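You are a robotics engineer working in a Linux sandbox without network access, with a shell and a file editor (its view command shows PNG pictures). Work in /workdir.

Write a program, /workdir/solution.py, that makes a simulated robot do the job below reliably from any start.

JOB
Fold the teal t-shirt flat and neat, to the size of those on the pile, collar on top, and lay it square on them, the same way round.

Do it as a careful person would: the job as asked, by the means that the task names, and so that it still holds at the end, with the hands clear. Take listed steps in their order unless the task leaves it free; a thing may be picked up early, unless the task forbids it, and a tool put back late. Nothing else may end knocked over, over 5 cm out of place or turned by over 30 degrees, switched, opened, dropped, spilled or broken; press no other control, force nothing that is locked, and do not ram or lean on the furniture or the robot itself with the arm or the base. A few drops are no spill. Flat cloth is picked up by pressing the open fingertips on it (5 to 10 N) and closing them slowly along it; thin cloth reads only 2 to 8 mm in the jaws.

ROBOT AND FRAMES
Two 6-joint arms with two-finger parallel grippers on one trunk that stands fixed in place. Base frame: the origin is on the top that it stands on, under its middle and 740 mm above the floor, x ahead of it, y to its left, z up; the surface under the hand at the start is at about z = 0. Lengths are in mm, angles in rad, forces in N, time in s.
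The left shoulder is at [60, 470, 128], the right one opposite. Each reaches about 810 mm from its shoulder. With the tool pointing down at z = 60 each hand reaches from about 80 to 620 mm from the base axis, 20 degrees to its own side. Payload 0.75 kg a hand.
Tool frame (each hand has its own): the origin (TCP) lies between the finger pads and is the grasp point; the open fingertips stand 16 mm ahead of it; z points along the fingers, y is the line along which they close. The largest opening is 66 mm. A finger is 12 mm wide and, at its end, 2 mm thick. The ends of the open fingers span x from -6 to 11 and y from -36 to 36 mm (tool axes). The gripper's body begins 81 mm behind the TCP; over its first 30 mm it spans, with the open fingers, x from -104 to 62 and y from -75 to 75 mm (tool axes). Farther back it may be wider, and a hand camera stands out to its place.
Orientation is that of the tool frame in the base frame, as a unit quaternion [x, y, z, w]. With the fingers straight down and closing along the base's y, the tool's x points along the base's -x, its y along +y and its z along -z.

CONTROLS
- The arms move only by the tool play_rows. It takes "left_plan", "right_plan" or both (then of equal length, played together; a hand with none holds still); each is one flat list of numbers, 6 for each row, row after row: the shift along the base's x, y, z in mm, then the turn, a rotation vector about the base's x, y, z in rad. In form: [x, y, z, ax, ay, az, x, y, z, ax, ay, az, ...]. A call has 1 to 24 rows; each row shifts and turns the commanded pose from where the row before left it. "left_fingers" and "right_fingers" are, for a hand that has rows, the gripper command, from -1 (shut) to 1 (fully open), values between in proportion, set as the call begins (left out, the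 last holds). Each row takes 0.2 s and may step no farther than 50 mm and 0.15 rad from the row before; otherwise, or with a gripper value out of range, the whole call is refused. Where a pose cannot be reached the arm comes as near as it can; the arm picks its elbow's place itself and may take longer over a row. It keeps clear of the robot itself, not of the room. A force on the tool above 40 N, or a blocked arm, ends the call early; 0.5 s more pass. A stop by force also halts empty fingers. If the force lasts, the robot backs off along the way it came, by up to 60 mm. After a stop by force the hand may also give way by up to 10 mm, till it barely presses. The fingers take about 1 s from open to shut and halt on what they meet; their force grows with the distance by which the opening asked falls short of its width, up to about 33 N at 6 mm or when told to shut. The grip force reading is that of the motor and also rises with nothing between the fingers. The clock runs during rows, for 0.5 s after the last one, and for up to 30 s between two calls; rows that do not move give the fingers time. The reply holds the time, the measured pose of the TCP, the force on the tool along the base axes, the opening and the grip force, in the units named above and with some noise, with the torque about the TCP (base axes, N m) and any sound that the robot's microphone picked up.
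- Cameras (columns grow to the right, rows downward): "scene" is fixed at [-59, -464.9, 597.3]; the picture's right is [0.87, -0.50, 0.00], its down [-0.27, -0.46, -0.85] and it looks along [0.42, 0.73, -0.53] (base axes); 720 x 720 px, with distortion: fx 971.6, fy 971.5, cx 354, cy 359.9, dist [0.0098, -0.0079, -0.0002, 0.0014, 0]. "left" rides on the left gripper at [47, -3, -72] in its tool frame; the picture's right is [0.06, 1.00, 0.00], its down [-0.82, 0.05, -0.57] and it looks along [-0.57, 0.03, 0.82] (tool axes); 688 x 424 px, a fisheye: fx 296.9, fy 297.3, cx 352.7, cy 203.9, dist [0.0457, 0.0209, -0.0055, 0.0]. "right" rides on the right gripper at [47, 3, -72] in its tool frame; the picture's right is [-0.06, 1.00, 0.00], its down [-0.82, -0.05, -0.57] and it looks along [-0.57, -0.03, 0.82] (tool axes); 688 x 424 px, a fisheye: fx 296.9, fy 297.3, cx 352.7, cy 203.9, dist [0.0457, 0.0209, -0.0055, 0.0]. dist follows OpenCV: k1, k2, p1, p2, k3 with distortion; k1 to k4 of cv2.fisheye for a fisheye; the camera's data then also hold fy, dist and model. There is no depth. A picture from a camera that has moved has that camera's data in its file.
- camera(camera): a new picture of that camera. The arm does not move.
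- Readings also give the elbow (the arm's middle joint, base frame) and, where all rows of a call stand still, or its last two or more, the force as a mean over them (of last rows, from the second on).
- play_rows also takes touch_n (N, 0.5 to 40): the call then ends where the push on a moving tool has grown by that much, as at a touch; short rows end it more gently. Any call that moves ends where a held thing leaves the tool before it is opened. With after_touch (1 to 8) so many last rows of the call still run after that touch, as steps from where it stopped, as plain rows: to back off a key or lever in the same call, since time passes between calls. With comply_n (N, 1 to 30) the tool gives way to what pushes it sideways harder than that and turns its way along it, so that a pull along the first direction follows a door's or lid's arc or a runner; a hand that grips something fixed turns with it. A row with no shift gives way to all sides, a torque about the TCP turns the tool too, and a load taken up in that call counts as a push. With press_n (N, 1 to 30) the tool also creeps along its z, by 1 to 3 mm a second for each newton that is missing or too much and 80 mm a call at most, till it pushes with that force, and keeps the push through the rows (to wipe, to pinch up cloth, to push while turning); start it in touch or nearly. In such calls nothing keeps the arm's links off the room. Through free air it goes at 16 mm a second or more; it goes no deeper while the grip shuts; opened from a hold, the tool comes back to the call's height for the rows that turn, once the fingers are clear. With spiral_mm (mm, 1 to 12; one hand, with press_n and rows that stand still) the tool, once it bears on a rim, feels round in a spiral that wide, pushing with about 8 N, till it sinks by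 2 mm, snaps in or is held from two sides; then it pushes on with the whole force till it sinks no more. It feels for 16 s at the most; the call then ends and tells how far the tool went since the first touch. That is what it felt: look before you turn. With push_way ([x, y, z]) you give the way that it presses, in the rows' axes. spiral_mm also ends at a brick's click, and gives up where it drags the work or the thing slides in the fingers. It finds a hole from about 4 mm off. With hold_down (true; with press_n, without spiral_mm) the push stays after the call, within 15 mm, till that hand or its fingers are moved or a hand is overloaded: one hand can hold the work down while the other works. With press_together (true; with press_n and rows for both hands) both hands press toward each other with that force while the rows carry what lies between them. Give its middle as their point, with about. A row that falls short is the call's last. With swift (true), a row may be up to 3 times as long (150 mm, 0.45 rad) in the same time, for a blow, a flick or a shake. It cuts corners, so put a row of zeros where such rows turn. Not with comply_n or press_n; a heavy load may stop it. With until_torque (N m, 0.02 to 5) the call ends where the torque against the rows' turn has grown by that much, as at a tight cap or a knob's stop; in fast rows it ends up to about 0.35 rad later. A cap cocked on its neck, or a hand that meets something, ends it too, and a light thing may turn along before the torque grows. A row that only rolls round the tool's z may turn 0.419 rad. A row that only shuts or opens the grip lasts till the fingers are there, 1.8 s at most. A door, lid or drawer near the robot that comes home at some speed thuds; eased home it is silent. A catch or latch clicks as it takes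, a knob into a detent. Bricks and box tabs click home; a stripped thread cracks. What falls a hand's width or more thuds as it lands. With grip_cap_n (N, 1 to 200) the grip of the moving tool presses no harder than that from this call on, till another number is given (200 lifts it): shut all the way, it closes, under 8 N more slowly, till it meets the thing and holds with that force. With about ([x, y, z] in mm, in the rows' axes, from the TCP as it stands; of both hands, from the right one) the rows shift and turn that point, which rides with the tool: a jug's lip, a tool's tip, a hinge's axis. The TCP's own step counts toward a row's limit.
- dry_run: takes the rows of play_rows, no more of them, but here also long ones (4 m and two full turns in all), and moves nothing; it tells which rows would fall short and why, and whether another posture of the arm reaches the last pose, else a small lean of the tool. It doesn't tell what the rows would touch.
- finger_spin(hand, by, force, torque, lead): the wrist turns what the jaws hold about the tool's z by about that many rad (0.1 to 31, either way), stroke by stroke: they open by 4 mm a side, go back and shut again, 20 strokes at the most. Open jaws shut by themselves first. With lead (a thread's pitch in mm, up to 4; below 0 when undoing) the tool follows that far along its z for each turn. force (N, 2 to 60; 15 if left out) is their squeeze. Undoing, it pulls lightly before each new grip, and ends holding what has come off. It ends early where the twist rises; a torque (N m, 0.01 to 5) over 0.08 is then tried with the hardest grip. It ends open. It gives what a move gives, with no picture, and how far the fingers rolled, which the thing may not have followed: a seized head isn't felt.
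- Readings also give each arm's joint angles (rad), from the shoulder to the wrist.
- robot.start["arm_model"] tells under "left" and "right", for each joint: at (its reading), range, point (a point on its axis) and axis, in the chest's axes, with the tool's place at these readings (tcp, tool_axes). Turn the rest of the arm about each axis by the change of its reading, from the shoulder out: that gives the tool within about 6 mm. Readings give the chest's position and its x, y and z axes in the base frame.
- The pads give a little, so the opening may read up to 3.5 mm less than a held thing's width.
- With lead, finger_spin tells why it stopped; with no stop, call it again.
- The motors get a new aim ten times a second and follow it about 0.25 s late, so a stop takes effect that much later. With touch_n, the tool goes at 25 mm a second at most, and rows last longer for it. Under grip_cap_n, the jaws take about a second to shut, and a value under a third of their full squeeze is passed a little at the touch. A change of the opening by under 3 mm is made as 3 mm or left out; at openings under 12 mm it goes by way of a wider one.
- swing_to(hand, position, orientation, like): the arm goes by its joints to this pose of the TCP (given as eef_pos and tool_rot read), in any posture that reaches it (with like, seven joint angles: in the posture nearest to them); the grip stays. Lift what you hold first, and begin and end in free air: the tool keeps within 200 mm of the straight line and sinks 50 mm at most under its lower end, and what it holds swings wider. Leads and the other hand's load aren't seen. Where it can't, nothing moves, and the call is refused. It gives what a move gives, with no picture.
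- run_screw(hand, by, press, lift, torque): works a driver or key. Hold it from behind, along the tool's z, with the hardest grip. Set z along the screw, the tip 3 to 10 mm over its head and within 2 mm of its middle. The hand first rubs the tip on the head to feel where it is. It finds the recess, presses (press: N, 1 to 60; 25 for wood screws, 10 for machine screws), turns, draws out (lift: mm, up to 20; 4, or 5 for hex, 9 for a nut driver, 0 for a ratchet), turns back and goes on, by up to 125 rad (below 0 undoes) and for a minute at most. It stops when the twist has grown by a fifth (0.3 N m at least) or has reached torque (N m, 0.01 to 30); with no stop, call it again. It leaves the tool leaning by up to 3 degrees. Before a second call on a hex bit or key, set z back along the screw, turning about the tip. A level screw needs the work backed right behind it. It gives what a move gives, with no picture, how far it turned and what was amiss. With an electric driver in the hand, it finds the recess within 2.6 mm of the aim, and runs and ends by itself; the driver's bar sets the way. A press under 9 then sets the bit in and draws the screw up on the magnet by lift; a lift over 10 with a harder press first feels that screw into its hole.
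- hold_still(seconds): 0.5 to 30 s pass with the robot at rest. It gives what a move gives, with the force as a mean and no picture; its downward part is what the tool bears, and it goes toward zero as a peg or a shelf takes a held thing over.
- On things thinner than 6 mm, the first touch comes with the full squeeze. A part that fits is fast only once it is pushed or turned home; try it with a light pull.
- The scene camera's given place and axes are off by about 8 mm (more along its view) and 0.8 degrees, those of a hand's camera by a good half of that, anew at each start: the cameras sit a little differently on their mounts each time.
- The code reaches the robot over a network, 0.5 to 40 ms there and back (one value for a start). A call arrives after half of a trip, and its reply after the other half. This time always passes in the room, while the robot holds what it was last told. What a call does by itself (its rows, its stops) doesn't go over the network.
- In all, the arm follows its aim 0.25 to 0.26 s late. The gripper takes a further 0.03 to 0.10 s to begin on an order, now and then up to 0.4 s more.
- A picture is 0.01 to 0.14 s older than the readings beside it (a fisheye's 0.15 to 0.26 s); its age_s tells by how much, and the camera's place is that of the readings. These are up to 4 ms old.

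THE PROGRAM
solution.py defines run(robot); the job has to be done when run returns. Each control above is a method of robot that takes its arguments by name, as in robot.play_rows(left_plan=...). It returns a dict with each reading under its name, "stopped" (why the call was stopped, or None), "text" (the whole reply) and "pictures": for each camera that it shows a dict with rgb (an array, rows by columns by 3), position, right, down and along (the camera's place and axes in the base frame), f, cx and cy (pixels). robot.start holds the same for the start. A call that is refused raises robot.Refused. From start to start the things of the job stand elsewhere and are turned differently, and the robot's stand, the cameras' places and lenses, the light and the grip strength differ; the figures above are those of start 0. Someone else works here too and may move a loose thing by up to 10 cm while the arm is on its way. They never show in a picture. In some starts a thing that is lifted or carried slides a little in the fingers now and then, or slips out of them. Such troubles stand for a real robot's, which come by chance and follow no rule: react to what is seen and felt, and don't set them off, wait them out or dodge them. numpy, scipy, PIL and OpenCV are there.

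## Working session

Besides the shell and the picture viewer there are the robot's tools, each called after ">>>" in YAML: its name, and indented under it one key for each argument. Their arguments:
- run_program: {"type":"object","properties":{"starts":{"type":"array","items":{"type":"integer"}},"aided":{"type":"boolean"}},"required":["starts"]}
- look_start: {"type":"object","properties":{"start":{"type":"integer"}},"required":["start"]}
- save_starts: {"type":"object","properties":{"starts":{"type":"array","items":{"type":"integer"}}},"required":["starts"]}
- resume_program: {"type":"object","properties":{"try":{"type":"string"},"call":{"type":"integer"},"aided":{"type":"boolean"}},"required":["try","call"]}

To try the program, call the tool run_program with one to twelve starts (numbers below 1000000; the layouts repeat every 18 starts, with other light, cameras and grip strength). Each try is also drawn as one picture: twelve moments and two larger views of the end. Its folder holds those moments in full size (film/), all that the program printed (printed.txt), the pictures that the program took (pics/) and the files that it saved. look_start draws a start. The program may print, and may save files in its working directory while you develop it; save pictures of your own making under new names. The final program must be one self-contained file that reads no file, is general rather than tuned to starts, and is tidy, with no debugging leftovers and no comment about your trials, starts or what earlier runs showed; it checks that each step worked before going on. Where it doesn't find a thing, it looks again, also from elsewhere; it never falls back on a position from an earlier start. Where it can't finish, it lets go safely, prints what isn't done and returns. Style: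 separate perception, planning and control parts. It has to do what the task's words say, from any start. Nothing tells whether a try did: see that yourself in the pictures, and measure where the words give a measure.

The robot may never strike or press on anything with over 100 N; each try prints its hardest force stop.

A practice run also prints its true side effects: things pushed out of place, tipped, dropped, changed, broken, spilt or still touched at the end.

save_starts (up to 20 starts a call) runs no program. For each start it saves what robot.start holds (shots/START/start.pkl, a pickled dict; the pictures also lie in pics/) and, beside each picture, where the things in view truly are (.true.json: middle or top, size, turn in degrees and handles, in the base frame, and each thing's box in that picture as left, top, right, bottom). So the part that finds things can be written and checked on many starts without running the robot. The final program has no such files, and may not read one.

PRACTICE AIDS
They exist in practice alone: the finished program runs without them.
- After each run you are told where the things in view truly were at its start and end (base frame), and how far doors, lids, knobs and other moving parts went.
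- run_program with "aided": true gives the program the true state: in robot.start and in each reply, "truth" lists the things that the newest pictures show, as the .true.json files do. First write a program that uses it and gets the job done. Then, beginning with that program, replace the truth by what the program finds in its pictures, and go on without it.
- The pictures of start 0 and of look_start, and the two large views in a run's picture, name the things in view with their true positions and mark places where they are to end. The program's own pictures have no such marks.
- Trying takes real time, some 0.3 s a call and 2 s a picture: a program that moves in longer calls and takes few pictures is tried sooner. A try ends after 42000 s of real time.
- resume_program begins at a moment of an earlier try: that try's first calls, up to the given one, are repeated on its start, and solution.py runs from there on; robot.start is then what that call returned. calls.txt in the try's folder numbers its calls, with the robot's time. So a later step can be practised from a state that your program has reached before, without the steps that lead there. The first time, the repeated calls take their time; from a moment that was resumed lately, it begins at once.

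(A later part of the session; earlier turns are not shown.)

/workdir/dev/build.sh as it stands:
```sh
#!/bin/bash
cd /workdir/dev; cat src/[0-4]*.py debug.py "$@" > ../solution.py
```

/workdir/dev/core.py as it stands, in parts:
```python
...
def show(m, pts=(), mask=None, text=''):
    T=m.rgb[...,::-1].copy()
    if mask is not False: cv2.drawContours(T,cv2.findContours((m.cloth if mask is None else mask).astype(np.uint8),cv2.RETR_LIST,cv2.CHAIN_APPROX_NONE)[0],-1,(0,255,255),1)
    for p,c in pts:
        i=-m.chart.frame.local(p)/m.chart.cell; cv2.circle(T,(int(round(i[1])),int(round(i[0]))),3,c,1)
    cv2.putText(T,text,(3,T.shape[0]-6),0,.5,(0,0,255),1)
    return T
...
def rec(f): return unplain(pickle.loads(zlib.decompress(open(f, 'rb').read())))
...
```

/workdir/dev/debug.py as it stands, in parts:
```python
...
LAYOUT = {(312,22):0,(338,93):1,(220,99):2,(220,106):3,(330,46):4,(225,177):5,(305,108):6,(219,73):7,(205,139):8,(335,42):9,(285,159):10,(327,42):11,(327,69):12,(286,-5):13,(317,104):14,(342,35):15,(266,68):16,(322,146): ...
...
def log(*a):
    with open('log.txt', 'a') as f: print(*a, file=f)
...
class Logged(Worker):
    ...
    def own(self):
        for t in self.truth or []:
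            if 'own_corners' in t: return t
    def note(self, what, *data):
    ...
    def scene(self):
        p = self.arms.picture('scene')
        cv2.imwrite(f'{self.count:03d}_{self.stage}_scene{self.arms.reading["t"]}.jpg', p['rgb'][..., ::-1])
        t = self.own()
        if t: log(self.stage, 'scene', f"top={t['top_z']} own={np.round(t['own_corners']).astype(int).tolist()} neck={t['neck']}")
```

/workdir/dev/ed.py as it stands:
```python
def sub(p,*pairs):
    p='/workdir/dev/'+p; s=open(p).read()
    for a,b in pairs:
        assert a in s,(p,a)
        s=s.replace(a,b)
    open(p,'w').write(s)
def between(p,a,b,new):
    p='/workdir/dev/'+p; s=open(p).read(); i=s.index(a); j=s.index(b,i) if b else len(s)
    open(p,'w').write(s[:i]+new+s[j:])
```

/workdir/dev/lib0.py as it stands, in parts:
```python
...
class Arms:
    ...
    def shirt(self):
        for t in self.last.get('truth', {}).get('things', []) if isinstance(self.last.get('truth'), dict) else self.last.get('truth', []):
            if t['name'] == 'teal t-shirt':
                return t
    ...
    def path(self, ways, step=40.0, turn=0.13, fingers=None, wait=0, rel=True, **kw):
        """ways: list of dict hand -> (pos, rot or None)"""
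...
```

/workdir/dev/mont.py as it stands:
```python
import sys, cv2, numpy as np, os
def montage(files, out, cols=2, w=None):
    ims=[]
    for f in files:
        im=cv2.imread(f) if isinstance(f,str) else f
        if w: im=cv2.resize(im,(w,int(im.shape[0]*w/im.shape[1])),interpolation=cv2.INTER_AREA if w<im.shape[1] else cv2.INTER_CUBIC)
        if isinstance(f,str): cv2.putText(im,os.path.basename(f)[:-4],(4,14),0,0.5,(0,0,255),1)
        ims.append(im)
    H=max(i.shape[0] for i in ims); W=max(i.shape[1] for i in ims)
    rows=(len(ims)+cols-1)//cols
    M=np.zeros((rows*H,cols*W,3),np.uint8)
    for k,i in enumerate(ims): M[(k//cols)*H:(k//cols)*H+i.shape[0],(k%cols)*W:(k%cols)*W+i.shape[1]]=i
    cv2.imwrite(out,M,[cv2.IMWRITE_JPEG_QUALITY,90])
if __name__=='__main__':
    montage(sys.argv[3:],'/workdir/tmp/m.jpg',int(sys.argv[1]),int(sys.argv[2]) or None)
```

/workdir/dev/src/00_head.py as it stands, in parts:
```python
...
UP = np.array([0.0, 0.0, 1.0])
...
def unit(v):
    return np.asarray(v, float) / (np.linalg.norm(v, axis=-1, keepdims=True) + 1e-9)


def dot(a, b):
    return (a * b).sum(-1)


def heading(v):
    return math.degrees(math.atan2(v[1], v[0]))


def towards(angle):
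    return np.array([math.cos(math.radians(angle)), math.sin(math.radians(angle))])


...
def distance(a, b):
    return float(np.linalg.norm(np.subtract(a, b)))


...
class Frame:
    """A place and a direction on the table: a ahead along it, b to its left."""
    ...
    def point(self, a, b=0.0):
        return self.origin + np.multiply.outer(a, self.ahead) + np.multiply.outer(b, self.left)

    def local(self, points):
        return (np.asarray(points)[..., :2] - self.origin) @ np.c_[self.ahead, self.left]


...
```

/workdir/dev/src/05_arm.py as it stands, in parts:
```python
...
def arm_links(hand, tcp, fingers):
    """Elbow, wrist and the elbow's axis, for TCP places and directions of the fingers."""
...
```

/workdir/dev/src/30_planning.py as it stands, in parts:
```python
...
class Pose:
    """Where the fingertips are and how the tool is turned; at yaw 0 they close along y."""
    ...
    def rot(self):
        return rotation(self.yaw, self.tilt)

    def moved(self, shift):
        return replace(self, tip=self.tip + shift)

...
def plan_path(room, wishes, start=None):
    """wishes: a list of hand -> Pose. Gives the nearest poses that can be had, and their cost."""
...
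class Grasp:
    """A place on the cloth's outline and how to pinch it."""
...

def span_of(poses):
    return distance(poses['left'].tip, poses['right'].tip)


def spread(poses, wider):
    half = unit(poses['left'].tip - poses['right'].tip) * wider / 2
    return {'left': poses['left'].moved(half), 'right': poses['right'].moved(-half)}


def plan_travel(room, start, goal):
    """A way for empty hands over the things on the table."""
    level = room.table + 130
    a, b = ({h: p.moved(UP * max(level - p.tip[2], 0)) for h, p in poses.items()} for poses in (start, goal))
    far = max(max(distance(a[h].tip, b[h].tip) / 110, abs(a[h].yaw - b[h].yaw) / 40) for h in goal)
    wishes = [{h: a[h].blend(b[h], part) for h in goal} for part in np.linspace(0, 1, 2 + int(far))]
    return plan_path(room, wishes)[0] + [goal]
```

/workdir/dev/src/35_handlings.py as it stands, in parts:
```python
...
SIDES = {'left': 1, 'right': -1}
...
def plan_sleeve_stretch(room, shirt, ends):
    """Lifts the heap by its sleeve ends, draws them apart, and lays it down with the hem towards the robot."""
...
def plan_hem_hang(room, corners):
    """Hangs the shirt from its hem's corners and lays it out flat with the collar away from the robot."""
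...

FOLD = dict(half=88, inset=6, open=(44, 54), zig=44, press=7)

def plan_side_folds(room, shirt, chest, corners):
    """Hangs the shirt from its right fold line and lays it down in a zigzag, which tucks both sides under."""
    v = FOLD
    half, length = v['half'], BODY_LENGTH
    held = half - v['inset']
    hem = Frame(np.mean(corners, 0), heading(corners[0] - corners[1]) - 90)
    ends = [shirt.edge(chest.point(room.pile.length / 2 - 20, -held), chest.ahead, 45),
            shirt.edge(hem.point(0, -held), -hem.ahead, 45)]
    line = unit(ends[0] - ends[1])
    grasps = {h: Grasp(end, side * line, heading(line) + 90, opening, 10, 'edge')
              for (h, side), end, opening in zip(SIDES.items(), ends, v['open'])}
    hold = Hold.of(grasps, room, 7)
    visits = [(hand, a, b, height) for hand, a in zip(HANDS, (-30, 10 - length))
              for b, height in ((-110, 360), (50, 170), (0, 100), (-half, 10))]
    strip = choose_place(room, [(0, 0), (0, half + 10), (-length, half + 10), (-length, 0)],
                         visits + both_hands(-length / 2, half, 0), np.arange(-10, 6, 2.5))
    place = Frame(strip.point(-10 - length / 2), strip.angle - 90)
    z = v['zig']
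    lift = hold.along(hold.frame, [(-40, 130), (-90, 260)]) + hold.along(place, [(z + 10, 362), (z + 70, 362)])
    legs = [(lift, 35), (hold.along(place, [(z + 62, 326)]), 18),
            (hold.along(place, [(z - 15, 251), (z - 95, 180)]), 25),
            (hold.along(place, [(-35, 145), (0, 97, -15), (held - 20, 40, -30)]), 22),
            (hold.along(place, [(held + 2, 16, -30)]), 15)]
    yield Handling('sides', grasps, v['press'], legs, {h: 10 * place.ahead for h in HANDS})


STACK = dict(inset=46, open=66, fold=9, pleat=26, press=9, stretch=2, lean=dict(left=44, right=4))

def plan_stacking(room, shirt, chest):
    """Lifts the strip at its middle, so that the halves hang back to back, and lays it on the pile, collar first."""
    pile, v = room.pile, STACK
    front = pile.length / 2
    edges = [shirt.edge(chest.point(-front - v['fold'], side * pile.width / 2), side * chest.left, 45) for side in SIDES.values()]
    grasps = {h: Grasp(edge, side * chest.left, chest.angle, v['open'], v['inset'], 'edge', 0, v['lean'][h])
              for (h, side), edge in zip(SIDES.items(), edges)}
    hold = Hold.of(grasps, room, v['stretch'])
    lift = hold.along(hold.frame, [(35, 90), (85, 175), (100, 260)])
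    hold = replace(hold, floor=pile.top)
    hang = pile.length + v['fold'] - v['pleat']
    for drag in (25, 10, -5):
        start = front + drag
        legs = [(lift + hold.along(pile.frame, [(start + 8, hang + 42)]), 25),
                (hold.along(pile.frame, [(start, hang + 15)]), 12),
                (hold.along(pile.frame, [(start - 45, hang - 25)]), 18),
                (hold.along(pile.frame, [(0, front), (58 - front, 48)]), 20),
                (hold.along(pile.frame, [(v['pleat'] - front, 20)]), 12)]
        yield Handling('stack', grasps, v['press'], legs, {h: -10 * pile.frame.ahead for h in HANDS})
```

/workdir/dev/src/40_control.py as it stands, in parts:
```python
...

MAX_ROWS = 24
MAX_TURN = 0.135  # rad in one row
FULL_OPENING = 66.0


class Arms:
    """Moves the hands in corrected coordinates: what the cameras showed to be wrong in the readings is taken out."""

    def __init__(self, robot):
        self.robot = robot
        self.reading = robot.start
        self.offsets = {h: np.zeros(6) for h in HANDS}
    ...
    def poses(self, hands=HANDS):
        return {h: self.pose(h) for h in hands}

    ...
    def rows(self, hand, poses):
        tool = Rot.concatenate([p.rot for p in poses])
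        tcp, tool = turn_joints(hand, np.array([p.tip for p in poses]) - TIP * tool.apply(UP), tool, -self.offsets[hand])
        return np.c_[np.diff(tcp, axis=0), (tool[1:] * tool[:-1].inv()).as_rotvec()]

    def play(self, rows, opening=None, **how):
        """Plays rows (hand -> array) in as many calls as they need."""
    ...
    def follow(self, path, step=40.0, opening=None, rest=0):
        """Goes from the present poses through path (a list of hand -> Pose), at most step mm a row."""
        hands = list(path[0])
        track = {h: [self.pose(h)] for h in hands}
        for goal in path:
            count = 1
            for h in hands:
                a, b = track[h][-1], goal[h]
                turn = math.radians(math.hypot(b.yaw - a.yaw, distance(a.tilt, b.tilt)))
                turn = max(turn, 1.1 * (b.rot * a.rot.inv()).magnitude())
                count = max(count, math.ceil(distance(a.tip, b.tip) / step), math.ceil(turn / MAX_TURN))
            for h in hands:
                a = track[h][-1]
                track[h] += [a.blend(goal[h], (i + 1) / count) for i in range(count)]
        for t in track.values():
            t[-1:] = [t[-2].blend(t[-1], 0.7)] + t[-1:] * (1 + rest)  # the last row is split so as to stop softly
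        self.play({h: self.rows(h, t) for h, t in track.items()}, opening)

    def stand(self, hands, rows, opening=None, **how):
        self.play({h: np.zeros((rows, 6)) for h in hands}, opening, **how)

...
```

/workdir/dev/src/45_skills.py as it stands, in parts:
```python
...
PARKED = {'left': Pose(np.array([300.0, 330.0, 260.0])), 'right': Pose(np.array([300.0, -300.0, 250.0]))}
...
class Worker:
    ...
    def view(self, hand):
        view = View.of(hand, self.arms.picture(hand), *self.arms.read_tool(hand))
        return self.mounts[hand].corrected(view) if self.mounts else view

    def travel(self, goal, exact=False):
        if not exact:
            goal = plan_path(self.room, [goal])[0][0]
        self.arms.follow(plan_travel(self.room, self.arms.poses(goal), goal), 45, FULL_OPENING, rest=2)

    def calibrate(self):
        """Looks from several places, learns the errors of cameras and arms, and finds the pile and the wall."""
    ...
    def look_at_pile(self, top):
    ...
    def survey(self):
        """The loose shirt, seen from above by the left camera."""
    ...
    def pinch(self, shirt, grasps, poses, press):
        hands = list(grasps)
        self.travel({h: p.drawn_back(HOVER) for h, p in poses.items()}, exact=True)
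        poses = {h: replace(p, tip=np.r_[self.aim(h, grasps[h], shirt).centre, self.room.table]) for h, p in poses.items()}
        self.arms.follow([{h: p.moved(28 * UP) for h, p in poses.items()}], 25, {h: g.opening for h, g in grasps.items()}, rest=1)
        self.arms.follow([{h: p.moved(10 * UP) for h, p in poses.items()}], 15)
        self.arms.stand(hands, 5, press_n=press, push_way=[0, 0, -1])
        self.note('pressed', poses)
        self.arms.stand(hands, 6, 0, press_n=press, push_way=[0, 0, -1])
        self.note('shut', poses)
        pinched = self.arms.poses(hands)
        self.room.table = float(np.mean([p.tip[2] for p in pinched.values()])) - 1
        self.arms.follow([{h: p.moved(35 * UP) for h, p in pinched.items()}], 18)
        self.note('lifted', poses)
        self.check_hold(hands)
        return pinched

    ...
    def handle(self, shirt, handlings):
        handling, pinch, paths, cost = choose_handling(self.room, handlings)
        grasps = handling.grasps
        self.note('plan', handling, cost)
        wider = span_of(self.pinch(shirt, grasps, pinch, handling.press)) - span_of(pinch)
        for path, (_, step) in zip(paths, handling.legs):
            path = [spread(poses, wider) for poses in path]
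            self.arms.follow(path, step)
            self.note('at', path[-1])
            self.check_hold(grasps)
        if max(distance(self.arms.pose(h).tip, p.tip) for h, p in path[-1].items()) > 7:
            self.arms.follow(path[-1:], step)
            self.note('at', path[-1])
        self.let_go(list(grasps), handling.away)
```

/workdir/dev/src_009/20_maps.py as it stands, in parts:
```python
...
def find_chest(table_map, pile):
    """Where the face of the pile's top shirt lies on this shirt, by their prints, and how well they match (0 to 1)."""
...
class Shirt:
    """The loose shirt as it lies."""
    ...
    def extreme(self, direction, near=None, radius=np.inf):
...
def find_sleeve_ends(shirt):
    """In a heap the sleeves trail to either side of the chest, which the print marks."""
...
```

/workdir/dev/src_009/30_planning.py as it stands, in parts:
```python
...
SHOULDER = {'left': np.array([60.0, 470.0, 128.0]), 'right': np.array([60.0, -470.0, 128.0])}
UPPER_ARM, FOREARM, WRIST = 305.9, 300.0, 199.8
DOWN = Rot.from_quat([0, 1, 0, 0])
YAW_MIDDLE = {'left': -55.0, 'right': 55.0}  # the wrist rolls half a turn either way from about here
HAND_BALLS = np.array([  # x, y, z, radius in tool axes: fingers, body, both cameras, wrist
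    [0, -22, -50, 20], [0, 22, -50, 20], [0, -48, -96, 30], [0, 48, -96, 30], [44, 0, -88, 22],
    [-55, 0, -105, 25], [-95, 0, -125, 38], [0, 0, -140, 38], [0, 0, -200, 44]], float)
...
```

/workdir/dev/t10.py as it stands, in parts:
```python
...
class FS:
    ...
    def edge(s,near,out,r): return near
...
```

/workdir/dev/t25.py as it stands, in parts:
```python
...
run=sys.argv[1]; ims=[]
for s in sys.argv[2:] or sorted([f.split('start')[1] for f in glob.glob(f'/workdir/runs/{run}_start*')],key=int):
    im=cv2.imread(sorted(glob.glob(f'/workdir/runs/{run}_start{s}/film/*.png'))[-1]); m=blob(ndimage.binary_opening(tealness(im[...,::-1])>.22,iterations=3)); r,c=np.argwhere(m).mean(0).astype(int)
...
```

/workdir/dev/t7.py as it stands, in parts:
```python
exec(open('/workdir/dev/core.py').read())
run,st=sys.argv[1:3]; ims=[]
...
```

View /workdir/tmp/m.jpg

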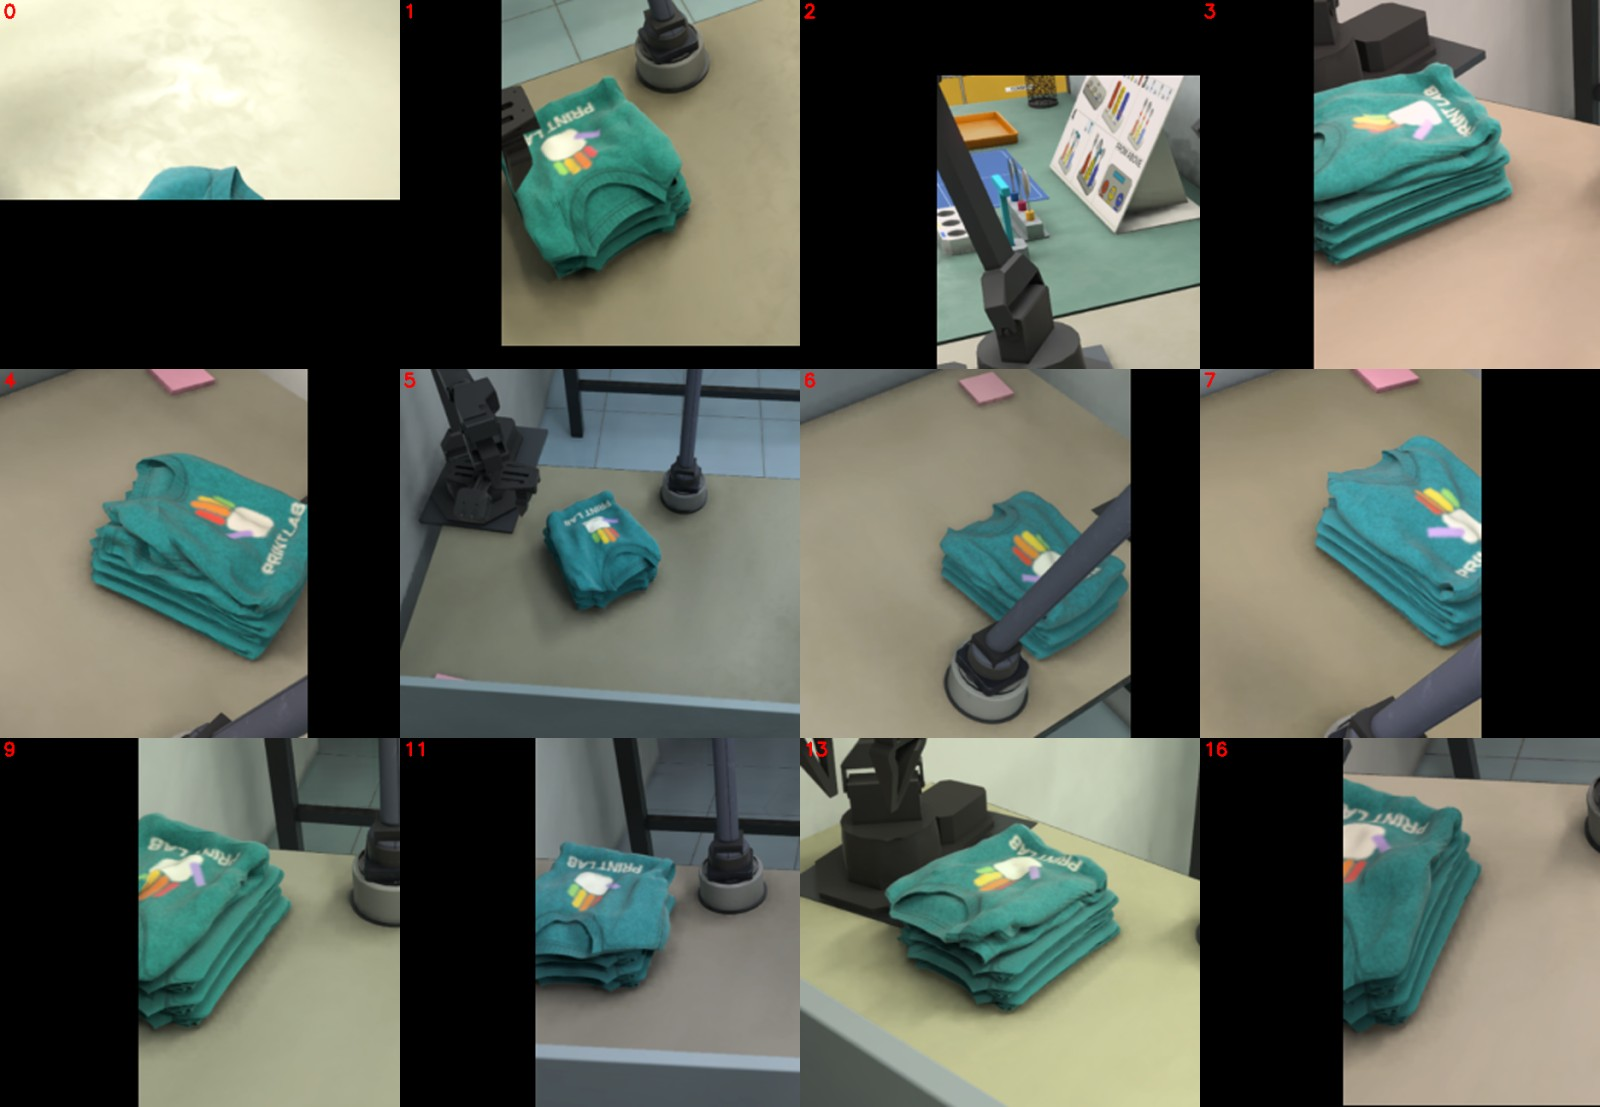

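```bash
cd /workdir/dev && cp -r src src_011 && python3 - <<'E'
import sys; sys.path.insert(0,'/workdir/dev')
from ed import *
sub('src/05_arm.py',("UPPER_ARM, FOREARM, WRIST = 305.9, 300.0, 199.8\n","""UPPER_ARM, FOREARM, WRIST = 305.9, 300.0, 199.8
SOFTNESS = np.radians([0.35, 0.23]) / 1000  # of shoulder and elbow, in rad per N mm
FRICTION = np.array([1700.0, 850.0])  # N mm
HAND_WEIGHT = 7.0  # N
"""))
open('src/05_arm.py','a').write('''

def trailing(hand, tcp, fingers, force):
    """How far the tool will lie off its command along a track; force is the reading where the track begins."""
    elbow, wrist, hinge = arm_links(hand, tcp, fingers)
    joints = np.stack([np.broadcast_to(SHOULDER[hand], elbow.shape), elbow], 1)
    wrist_levers, tcp_levers = (np.cross(hinge[:, None], p[:, None] - joints) for p in (wrist, tcp))
    upper, fore = unit(elbow - SHOULDER[hand]), unit(wrist - elbow)
    angles = np.c_[np.arctan2(dot(upper, np.cross(hinge, UP)), upper[:, 2]), np.arccos(dot(upper, fore))]
    torques = [wrist_levers[0] @ force]
    for turn in np.diff(angles, axis=0):
        torques.append(np.clip(torques[-1] - turn / SOFTNESS, -FRICTION, FRICTION))
    return np.einsum('nj,nji->ni', SOFTNESS * (torques - HAND_WEIGHT * wrist_levers[..., 2]), tcp_levers)
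''')
sub('src/40_control.py',("""        return np.c_[np.diff(tcp, axis=0),""","""        tcp -= trailing(hand, tcp, tool.apply(UP), np.array(self.reading[hand + '_force']))
        return np.c_[np.diff(tcp, axis=0),"""),
("""MAX_ROWS = 24
MAX_TURN = 0.135  # rad in one row
FULL_OPENING = 66.0
""","""MAX_ROWS = 24
MAX_SHIFT, MAX_TURN = 49.0, 0.148  # mm and rad in one row
FULL_OPENING = 66.0


def split_rows(rows):
    \"\"\"Divides the rows (hand -> array) that are too long for the robot.\"\"\"
    sizes = [np.linalg.norm(r.reshape(-1, 2, 3), axis=2) / [MAX_SHIFT, MAX_TURN] for r in rows.values()]
    parts = 1 + np.max(sizes, (0, 2)).astype(int)
    return {h: np.repeat(r / parts[:, None], parts, 0) for h, r in rows.items()}
"""),
("""                turn = max(turn, 1.1 * (b.rot * a.rot.inv()).magnitude())
""",""),("math.ceil(turn / MAX_TURN)","math.ceil(1.15 * turn / MAX_TURN)"),
("self.play({h: self.rows(h, t) for h, t in track.items()}, opening)","self.play(split_rows({h: self.rows(h, t) for h, t in track.items()}), opening)"))
between('src/30_planning.py','def span_of','def plan_travel','''def spacing(poses):
    """How far apart the hands are, and how much higher the left one is."""
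    line = poses['left'].tip - poses['right'].tip
    return np.array([np.linalg.norm(line), line[2]])


def spaced(poses, wider, higher):
    half = (unit(poses['left'].tip - poses['right'].tip) * wider + UP * higher) / 2
    return {'left': poses['left'].moved(half), 'right': poses['right'].moved(-half)}


''')
sub('src/45_skills.py',("wider = span_of(self.pinch(shirt, grasps, pinch, handling.press)) - span_of(pinch)","change = spacing(self.pinch(shirt, grasps, pinch, handling.press)) - spacing(pinch)"),
("spread(poses, wider)","spaced(poses, *change)"),("float(np.mean([p.tip[2] for p in pinched.values()])) - 1","min(p.tip[2] for p in pinched.values()) - 1"),
("p.moved(35 * UP) for h, p in pinched.items()}], 18)","p.moved(25 * UP) for h, p in pinched.items()}], 13)"))
E
cat ed.py; grep -n "def spac" -B3 -A18 src/30_planning.py; cat dist.py; python3 dist.py 011 K 0 1 2 3 4 5 6 7 9 11 13 16;  python3 dist.py 011 J 0 2 6 3 9 5 1 4 7 11 13 16
```

```text
def sub(p,*pairs):
    p='/workdir/dev/'+p; s=open(p).read()
    for a,b in pairs:
        assert a in s,(p,a)
        s=s.replace(a,b)
    open(p,'w').write(s)
def between(p,a,b,new):
    p='/workdir/dev/'+p; s=open(p).read(); i=s.index(a); j=s.index(b,i) if b else len(s)
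    open(p,'w').write(s[:i]+new+s[j:])
193-    return pinch, [path[end - len(leg):end] for end, leg in zip(ends, legs)], cost
194-
195-
196:def spacing(poses):
197-    """How far apart the hands are, and how much higher the left one is."""
198-    line = poses['left'].tip - poses['right'].tip
199-    return np.array([np.linalg.norm(line), line[2]])
200-
201-
202:def spaced(poses, wider, higher):
203-    half = (unit(poses['left'].tip - poses['right'].tip) * wider + UP * higher) / 2
204-    return {'left': poses['left'].moved(half), 'right': poses['right'].moved(-half)}
205-
206-
207-def plan_travel(room, start, goal):
208-    """A way for empty hands over the things on the table."""
209-    level = room.table + 130
210-    a, b = ({h: p.moved(UP * max(level - p.tip[2], 0)) for h, p in poses.items()} for poses in (start, goal))
211-    far = max(max(distance(a[h].tip, b[h].tip) / 110, abs(a[h].yaw - b[h].yaw) / 40) for h in goal)
212-    wishes = [{h: a[h].blend(b[h], part) for h in goal} for part in np.linspace(0, 1, 2 + int(far))]
213-    return plan_path(room, wishes)[0] + [goal]
214-
import re,sys,numpy as np
run,st=sys.argv[1:3]
for s in sys.argv[3:]:
    out=[]
    for l in open(f'/workdir/runs/{run}_start{s}/log.txt'):
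        if l.startswith((st+' at',st+' shut')):
            m=re.findall(r'\| ([lr]) \[([^\]]*)\] e=\[([^\]]*)\].*?g=([\d.]+)',l)
            p=[np.array(a.split(),float)+np.array(b.split(),float) for _,a,b,_ in m]; e=[np.array(b.split(),float) for _,a,b,_ in m]
            out.append(f"{np.linalg.norm(p[0]-p[1]):.0f}(dz{e[0][2]:+.0f}{e[1][2]:+.0f})")
    print(s,' '.join(out),'g',[x[3] for x in m])
0 85(dz+7+2) 79(dz+1+12) 90(dz-12+1) 91(dz-0+0) 94(dz+18+5) 92(dz-3+2) g ['6.3', '5.5']
1 72(dz+9+2) 66(dz+2+14) 73(dz-13-0) 78(dz+0+4) 81(dz+19+6) 81(dz-2-1) g ['6.5', '6.3']
2 48(dz+9+2) 42(dz+4+13) 50(dz-12+1) 55(dz+6+1) 57(dz+11+6) 52(dz-4-0) g ['6.5', '6.4']
3 87(dz+8+4) 82(dz-2+14) 90(dz-18+4) 89(dz+1-2) 96(dz+7-1) 94(dz-0+2) g ['5.5', '6.3']
4 84(dz+7-0) 78(dz+1+10) 90(dz+1+1) 89(dz-15+1) 93(dz+19+8) 91(dz-2-0) g ['6.7', '6.4']
5 60(dz+8+2) 54(dz+3+5) 64(dz-6+10) 69(dz+11-6) 68(dz-4+5) 63(dz+4+2) g ['6.9', '6.3']
6 58(dz+9+3) 52(dz+3+12) 61(dz-13-0) 64(dz+0+1) 73(dz+19+3) 63(dz-3+3) g ['6.5', '6.1']
7 56(dz+10+1) 47(dz-0+8) 57(dz-15+0) 63(dz-1+4) 68(dz+22+6) 63(dz-2+0) g ['5.9', '6.2']
9 53(dz+10+2) 51(dz+1+16) 55(dz-2+2) 58(dz+2-1) 60(dz-11+1) 57(dz-0+1) g ['6.5', '5.8']
11 83(dz+9+1) 79(dz+0+16) 88(dz-14+5) 91(dz+0-0) 91(dz+10+0) 91(dz+8-4) 88(dz-0-1) g ['6.7', '6.9']
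13 92(dz+4-0) 87(dz-2+13) 95(dz+1+1) 100(dz-17+3) 99(dz+4+1) 96(dz+6-0) g ['6.0', '6.0']
16 50(dz+8+0) 45(dz+2+12) 53(dz-16+3) 58(dz-7+5) 62(dz+22+2) 57(dz+9-1) 56(dz+0-2) g ['6.8', '7.2']
0 401(dz+1+1) 411(dz+16+6) 414(dz-14+10) 413(dz+20-5) 418(dz-5-6) 416(dz+4+2) g ['3.7', '4.1']
2 403(dz+1+1) 413(dz+17+18) 416(dz-12-4) 416(dz+20+1) 418(dz-6-4) 418(dz+4+2) g ['3.2', '3.6']
6 396(dz+0+2) 405(dz+13+10) 410(dz-11+12) 409(dz+21-6) 412(dz-5-6) 412(dz+3+7) 412(dz-3-0) g ['3.4', '4.2']
3 398(dz+1+0) 410(dz+16+11) 412(dz-14-8) 409(dz+6+5) 413(dz+11-5) 411(dz-0+0) g ['3.3', '3.3']
9 397(dz+2+1) 408(dz+12+4) 411(dz-16+11) 407(dz+20-3) 412(dz-4-8) 411(dz+2+1) g ['2.9', '3.2']
5 404(dz+1+1) 413(dz+13+16) 415(dz-14-8) 415(dz+20+6) 419(dz-4-7) 421(dz+2+2) g ['3.1', '3.1']
1 407(dz+1+1) 416(dz+16+16) 417(dz-13-7) 416(dz+18+2) 421(dz-3-2) 422(dz+0+7) 421(dz-4+2) g ['2.9', '3.6']
4 421(dz+8+0) 429(dz+8+15) 432(dz-2-8) 432(dz+2+4) 436(dz-2-6) 436(dz+2+2) g ['1.7', '3.4']
7 400(dz+4-2) 410(dz+2+16) 412(dz-14-8) 411(dz+20+5) 417(dz-0-6) 415(dz-2+1) g ['2.6', '4.0']
11 405(dz+1+2) 412(dz+16+14) 417(dz-13-7) 416(dz+19+4) 420(dz-5-5) 422(dz+1+1) g ['2.7', '2.9']
13 418(dz+6+2) 426(dz+7+12) 429(dz+2-7) 431(dz-10+3) 432(dz+11-6) 432(dz-2+3) g ['2.4', '4.4']
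16 402(dz+3+1) 410(dz+17+15) 415(dz-15-10) 412(dz+23+9) 419(dz-7-8) 419(dz+3-0) g ['2.7', '4.2']
```

```bash
cd /workdir/dev && for s in 0 2 6 3 9 5 1 4 7 11 13 16; do echo -n "$s "; grep -h "^J pressed\|^J shut\|^J lifted" ../runs/011_start$s/log.txt | cut -d'|' -f2 | sed 's/ F=.*//' | awk 'NR>1{sub(/^[^e]*e=/,"e="); sub(/yaw.*\] g/,"g")}1' | tr '\n' ' '; echo; done; cat t7.py; cat > t26.py <<'E'
exec(open('/workdir/dev/core.py').read())
run,st,k=sys.argv[1:4]; ims=[]
for s in sys.argv[4:] or sorted([f.split('start')[1] for f in glob.glob(f'/workdir/runs/{run}_start*')],key=int):
  for f in sorted(glob.glob(f'/workdir/runs/{run}_start{s}/*_{st}_aim.pkl')):
    d=rec(f); view,close,g,shift,differs=d['data']
    if view.hand[0] not in k: continue
    near=Shirt(close,close.cloth); p=g.point+shift
    try: p=near.edge(p,g.outward,22) if g.kind=='edge' else near.extreme(g.outward,p,22) if g.kind=='corner' else p
    except Trouble: pass
    g=replace(g,point=p); ims.append(cv2.resize(show(close,[(g.centre+o*towards(g.closing)*g.opening/2,(0,0,255)) for o in (-1,1)],False,s),None,fx=1.5,fy=1.5))
montage(ims,'/workdir/tmp/m.jpg',6,270)
E
python3 t26.py 011 J l 0 2 6 3 9 5 1 4 7 11 13 16
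```

```text
0  l [496 -30   1] e=[ 0.  -3.3  2. ] yaw=-187 tilt=[33 -5] g=39.6 e=[ 4.1 -2.6  1.3] g=4.1 e=[-0.3  3.5  5.2] g=4.1 
2  l [500 -10  -5] e=[ 0.9 -3.3  1.8] yaw=-192 tilt=[27 -7] g=40.0 e=[ 5.3 -2.8  1.2] g=3.6 e=[-0.6  3.7  2.2] g=3.5 
6  l [494 -24   1] e=[ 1.5 -3.   1. ] yaw=-195 tilt=[26 -8] g=39.6 e=[ 5.7 -2.1  0.5] g=3.6 e=[0.4 3.  7.3] g=3.4 
3  l [477 -37  -5] e=[ 1.8 -3.1  2.1] yaw=-184 tilt=[36 -3] g=40.0 e=[ 6.  -3.2  1.3] g=4.1 e=[1.2 2.3 6.7] g=3.3 
9  l [486 -20   0] e=[-0.4 -1.9  1.8] yaw=-180 tilt=[33 -1] g=39.6 e=[ 3.3 -2.2  1.5] g=2.9 e=[-1.2  1.5 13.5] g=2.9 
5  l [496 -11  -7] e=[ 1.4 -4.5  1.1] yaw=-196 tilt=[24 -8] g=39.9 e=[ 6.3 -3.4  0.6] g=3.4 e=[0.4 2.3 7.1] g=3.4 
1  l [504 -17  -5] e=[ 2.2 -2.5  1.4] yaw=-197 tilt=[27 -9] g=46.0 e=[ 7.  -0.4  0.8] g=4.6 e=[-0.   3.9  8.6] g=4.2 
4  l [506 -34   1] e=[ 3.2 -1.8  7.7] yaw=-9 tilt=[33 -5] g=46.2 e=[8.2 1.5 7.5] g=1.7 e=[ 2.7  2.5 21.7] g=1.7 
7  l [497  -2  -2] e=[ 3.  -3.6  4.1] yaw=-194 tilt=[21 -6] g=46.2 e=[8.1 0.2 4. ] g=2.6 e=[ 1.3  1.2 26.7] g=2.6 
11  l [494 -39  -4] e=[ 1.3 -2.5  1.7] yaw=-189 tilt=[36 -6] g=46.0 e=[ 6.4 -1.6  1.1] g=2.9 e=[0.8 4.2 2.4] g=2.9 
13  l [498 -36   1] e=[ 3.  -2.2  6.1] yaw=-2 tilt=[37 -2] g=46.4 e=[7.5 1.1 5.8] g=3.2 e=[ 1.9  3.2 21.4] g=2.4 
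16  l [487 -18  -1] e=[ 2.7 -4.2  3.4] yaw=-182 tilt=[31 -2] g=45.6 e=[ 8.  -3.5  2.9] g=3.0 e=[2.1 0.5 9.5] g=3.0 
exec(open('/workdir/dev/core.py').read())
run,st=sys.argv[1:3]; ims=[]
for s in sys.argv[3:]:
    for f in sorted(glob.glob(f'/workdir/runs/{run}_start{s}/*{st}_closeup.pkl'))[:1]:
        for v in rec(f)['data'][0]:
            im=v.rgb[90:400,190:520,::-1].copy(); cv2.putText(im,f'{s} {v.hand}',(4,14),0,.5,(0,0,255),1); ims.append(im)
montage(ims,'/workdir/tmp/m.jpg',4 if len(ims)<9 else 6)
```

View /workdir/tmp/m.jpg

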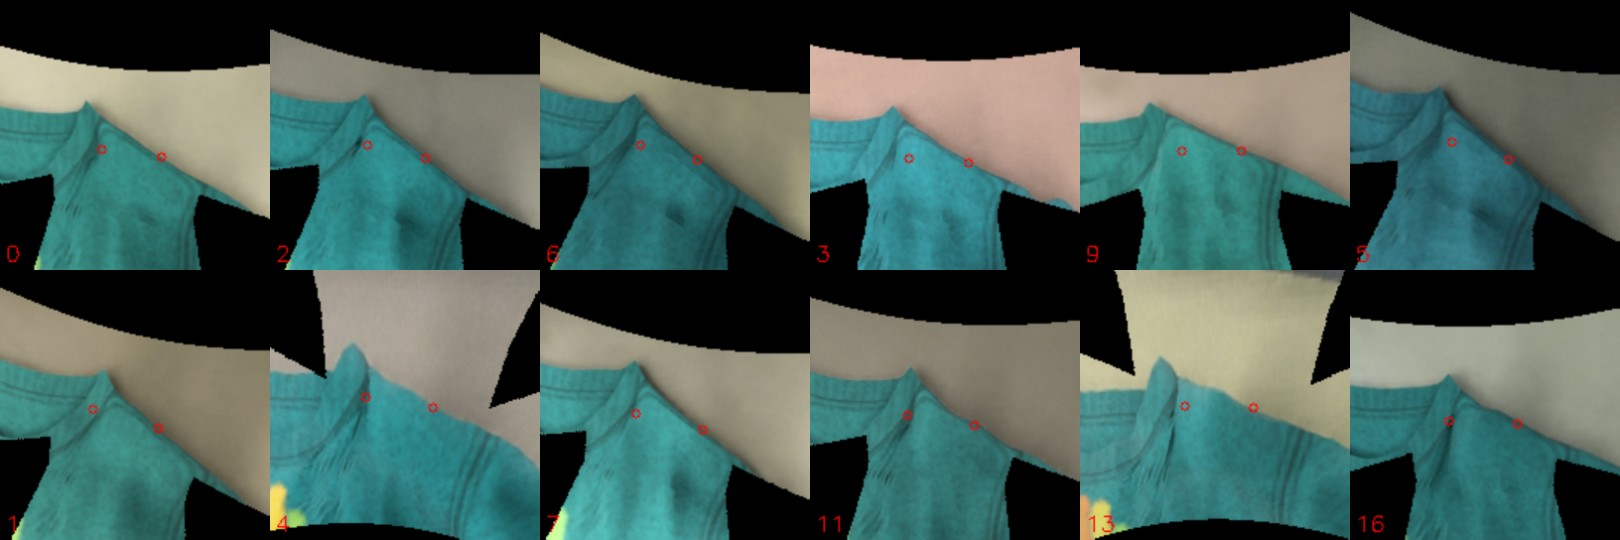

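```bash
cd /workdir/dev && python3 - <<'E'
import sys; sys.path.insert(0,'/workdir/dev')
from ed import *
sub('src/35_handlings.py',("FOLD = dict(half=88, inset=6, open=(44, 54), zig=44, press=7)","FOLD = dict(half=87, inset=6, open=(42, 50), zig=32, press=7)"),
("heading(line) + 90, opening, 10, 'edge')","heading(line) + 90, opening, inset, 'edge')"),
("end, opening in zip(SIDES.items(), ends, v['open'])}","end, opening, inset in zip(SIDES.items(), ends, v['open'], (17, 10))}"),
("hem.point(0, -held)","hem.point(0, -held - 3)"),
("STACK = dict(inset=46,","STACK = dict(apart=64,"),
("    grasps = {h: Grasp(edge, side * chest.left, chest.angle, v['open'], v['inset'],","    inset = (distance(*edges) - v['apart']) / 2\n    grasps = {h: Grasp(edge, side * chest.left, chest.angle, v['open'], inset,"))
E
cat > e12.py <<'E'

def hem_corners(shirt, f):
    return [shirt.extreme(unit(-f.ahead + s * f.left)) for s in (1, -1)]
ORDER = [8, 10, 12, 14, 15, 17, 13, 3, 9, 5, 2, 4]

def pat(W, tip, yaw):
    pose = plan_path(W.room, [{'right': Pose(tip, yaw)}])[0][0]['right']
    W.travel({'right': pose.moved(35 * UP)}, exact=True)
    W.arms.follow([{'right': pose}], 15, 40)
    W.arms.stand(['right'], 8, press_n=4, push_way=[0, 0, -1])
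    W.note('pressed', {'right': pose})
    W.arms.follow([{'right': pose.moved(45 * UP)}], 25, rest=3)
    W.scene()

def run(robot):
    W = Logged(robot); W.closeups = True; W.scenes = 'K2'
    c = W.own()['centre'][:2]
    n = LAYOUT[min(LAYOUT, key=lambda q: distance(q, c))]
    k = ORDER.index(n) if n in ORDER else 0
    STACK.update(apart=(58, 70)[k % 2]); FOLD.update(zig=(36, 26)[k // 2 % 2])
    log('variant', n, c, FOLD, STACK)
    try:
        W.calibrate(); room = W.room
        log(room.table, room.wall, room.pile.frame, room.pile.length, room.pile.width, room.pile.top)
        W.stage = 'A'; shirt = W.survey()
        W.handle(shirt, plan_sleeve_stretch(room, shirt, find_sleeve_ends(shirt)))
        W.stage = 'B'; shirt = W.survey()
        W.handle(shirt, plan_hem_hang(room, hem_corners(shirt, Frame(np.zeros(2), 0.0))))
        W.stage = 'J'; shirt = W.survey(); chest, score = find_chest(shirt.map, room.pile)
        W.handle(shirt, plan_side_folds(room, shirt, chest, hem_corners(shirt, chest)))
        W.stage = 'K'; shirt = W.survey(); chest, score = find_chest(shirt.map, room.pile)
        W.handle(shirt, plan_stacking(room, shirt, chest))
        W.stage = 'Z'; p = W.look_at_pile(room.pile.top + 22)
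        log('final', room.pile.frame.local(p.frame.origin), p.frame.angle - room.pile.frame.angle, p.length, p.width)
        W.scene()
        if k % 3 == 0:
            W.stage = 'P'
            for b in (42, -42):
                pat(W, np.r_[p.frame.point(22 - p.length / 2, b), p.top + 12], p.frame.angle)
            W.stage = 'Z'; W.look_at_pile(room.pile.top + 22)
        W.travel(PARKED); W.scene()
    except Trouble as e:
        log('TROUBLE', e); print(W.stage, e)
        W.scene()
E
./build.sh e12.py && python3 fake2.py 8 && cut -c1-200 ../tmp/fake8/log.txt | tail -22; python3 -c "
import random; random.seed(12); print([18*random.randint(60,50000)+k for k in [8, 10, 12, 14, 15, 17, 13, 3, 9, 5, 2, 4]])"
```

```text
8 t 201.4 cpu 35
K aim t=144.9 w=32 left shift=[-1.  0.] differs=0.018
K aim t=144.9 w=32 right shift=[-1.  0.] differs=0.010
K pressed t=148.8 w=32 | l [303 143   0] e=[-1.8  1.4  1. ] yaw=-85 tilt=[  4 -45] g=66.0 F=[ 0 -2  0] | r [308  86   0] e=[-0.6 -1.3  1. ] yaw=-85 tilt=[-1 12] g=66.0 F=[0 0 0]
K shut t=150.5 w=32 | l [303 143   0] e=[-1.8  1.4  1. ] yaw=-85 tilt=[  4 -45] g=3 F=[ 0 -2  0] | r [308  86   0] e=[-0.6 -1.3  1. ] yaw=-85 tilt=[-1 12] g=3 F=[0 0 0]
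K lifted t=151.6 w=32 | l [303 143   0] e=[-0.   0.  31.2] yaw=-85 tilt=[  4 -45] g=3 F=[ 0 -2  0] | r [308  86   0] e=[-0.2 -0.4 33.5] yaw=-85 tilt=[-1 12] g=3 F=[0 0 0]
K closeup t=151.6 w=32
K at t=157.6 w=32 | l [ 265 -136  290] e=[-2.8  3.   5.2] yaw=-82 tilt=[  6 -44] g=3 F=[ 0 -2  0] | r [ 274 -199  290] e=[-4.2 -6.  -7.7] yaw=-82 tilt=[-1 12] g=3 F=[0 0 0]
K at t=158.9 w=32 | l [ 258 -137  263] e=[-0.1  0.3  3.2] yaw=-82 tilt=[  6 -44] g=3 F=[ 0 -2  0] | r [ 266 -200  263] e=[ 1.5  1.7 -1.9] yaw=-82 tilt=[-1  4] g=3 F=[0 0 0]
K scene top=64.0 own=[[174, 154, -4], [165, 131, -4], [219, 49, -5], [110, 211, -5]] neck=[217.0, 185.0, -4.0]
K at t=160.4 w=32 | l [ 213 -143  223] e=[ 0.3 -0.1  2.8] yaw=-82 tilt=[  6 -44] g=3 F=[ 0 -2  0] | r [ 221 -206  223] e=[-0.4 -0.8  1.6] yaw=-82 tilt=[-1  4] g=3 F=[0 0 0]
K at t=163.1 w=32 | l [  82 -160  103] e=[ 0.6 -4.2 -7.1] yaw=-82 tilt=[ -2 -44] g=3 F=[ 0 -2  0] | r [  90 -224  103] e=[ 0.5  1.  -2.4] yaw=-82 tilt=[-25   4] g=3 F=[0 0 0]
K at t=164.6 w=32 | l [  50 -164   75] e=[-0.1  0.8 -8.9] yaw=-82 tilt=[-10 -44] g=3 F=[ 0 -2  0] | r [  59 -228   75] e=[-0.4 -0.4  1.1] yaw=-82 tilt=[-25   4] g=3 F=[0 0 0]
K at t=165.5 w=32 | l [  50 -164   75] e=[ 0.1 -1.2  7.3] yaw=-82 tilt=[-10 -44] g=3 F=[ 0 -2  0] | r [  59 -228   75] e=[-0.1 -0.3 -1. ] yaw=-82 tilt=[-25   4] g=3 F=[0 0 0]
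Z pile t=176.0 w=34
final [ 9.2 -1.5] -0.32996900212734825 218.03361111445886 174.0042081315022
Z scene top=64.0 own=[[174, 154, -4], [165, 131, -4], [219, 49, -5], [110, 211, -5]] neck=[217.0, 185.0, -4.0]
P pressed t=182.1 w=34 | r [  51 -155   89] e=[  0.   -0.8 -88. ] yaw=7 tilt=[0 0] g=40.0 F=[0 0 0]
P scene top=64.0 own=[[174, 154, -4], [165, 131, -4], [219, 49, -5], [110, 211, -5]] neck=[217.0, 185.0, -4.0]
P pressed t=190.3 w=34 | r [  61 -238   89] e=[ -0.   -0.8 -87.9] yaw=7 tilt=[ 0 -8] g=40.0 F=[0 0 0]
P scene top=64.0 own=[[174, 154, -4], [165, 131, -4], [219, 49, -5], [110, 211, -5]] neck=[217.0, 185.0, -4.0]
Z pile t=199.1 w=35
Z scene top=64.0 own=[[174, 154, -4], [165, 131, -4], [219, 49, -5], [110, 211, -5]] neck=[217.0, 185.0, -4.0]
[560906, 318394, 776676, 625280, 787209, 413711, 169303, 451281, 13887, 443147, 570296, 324364]
```

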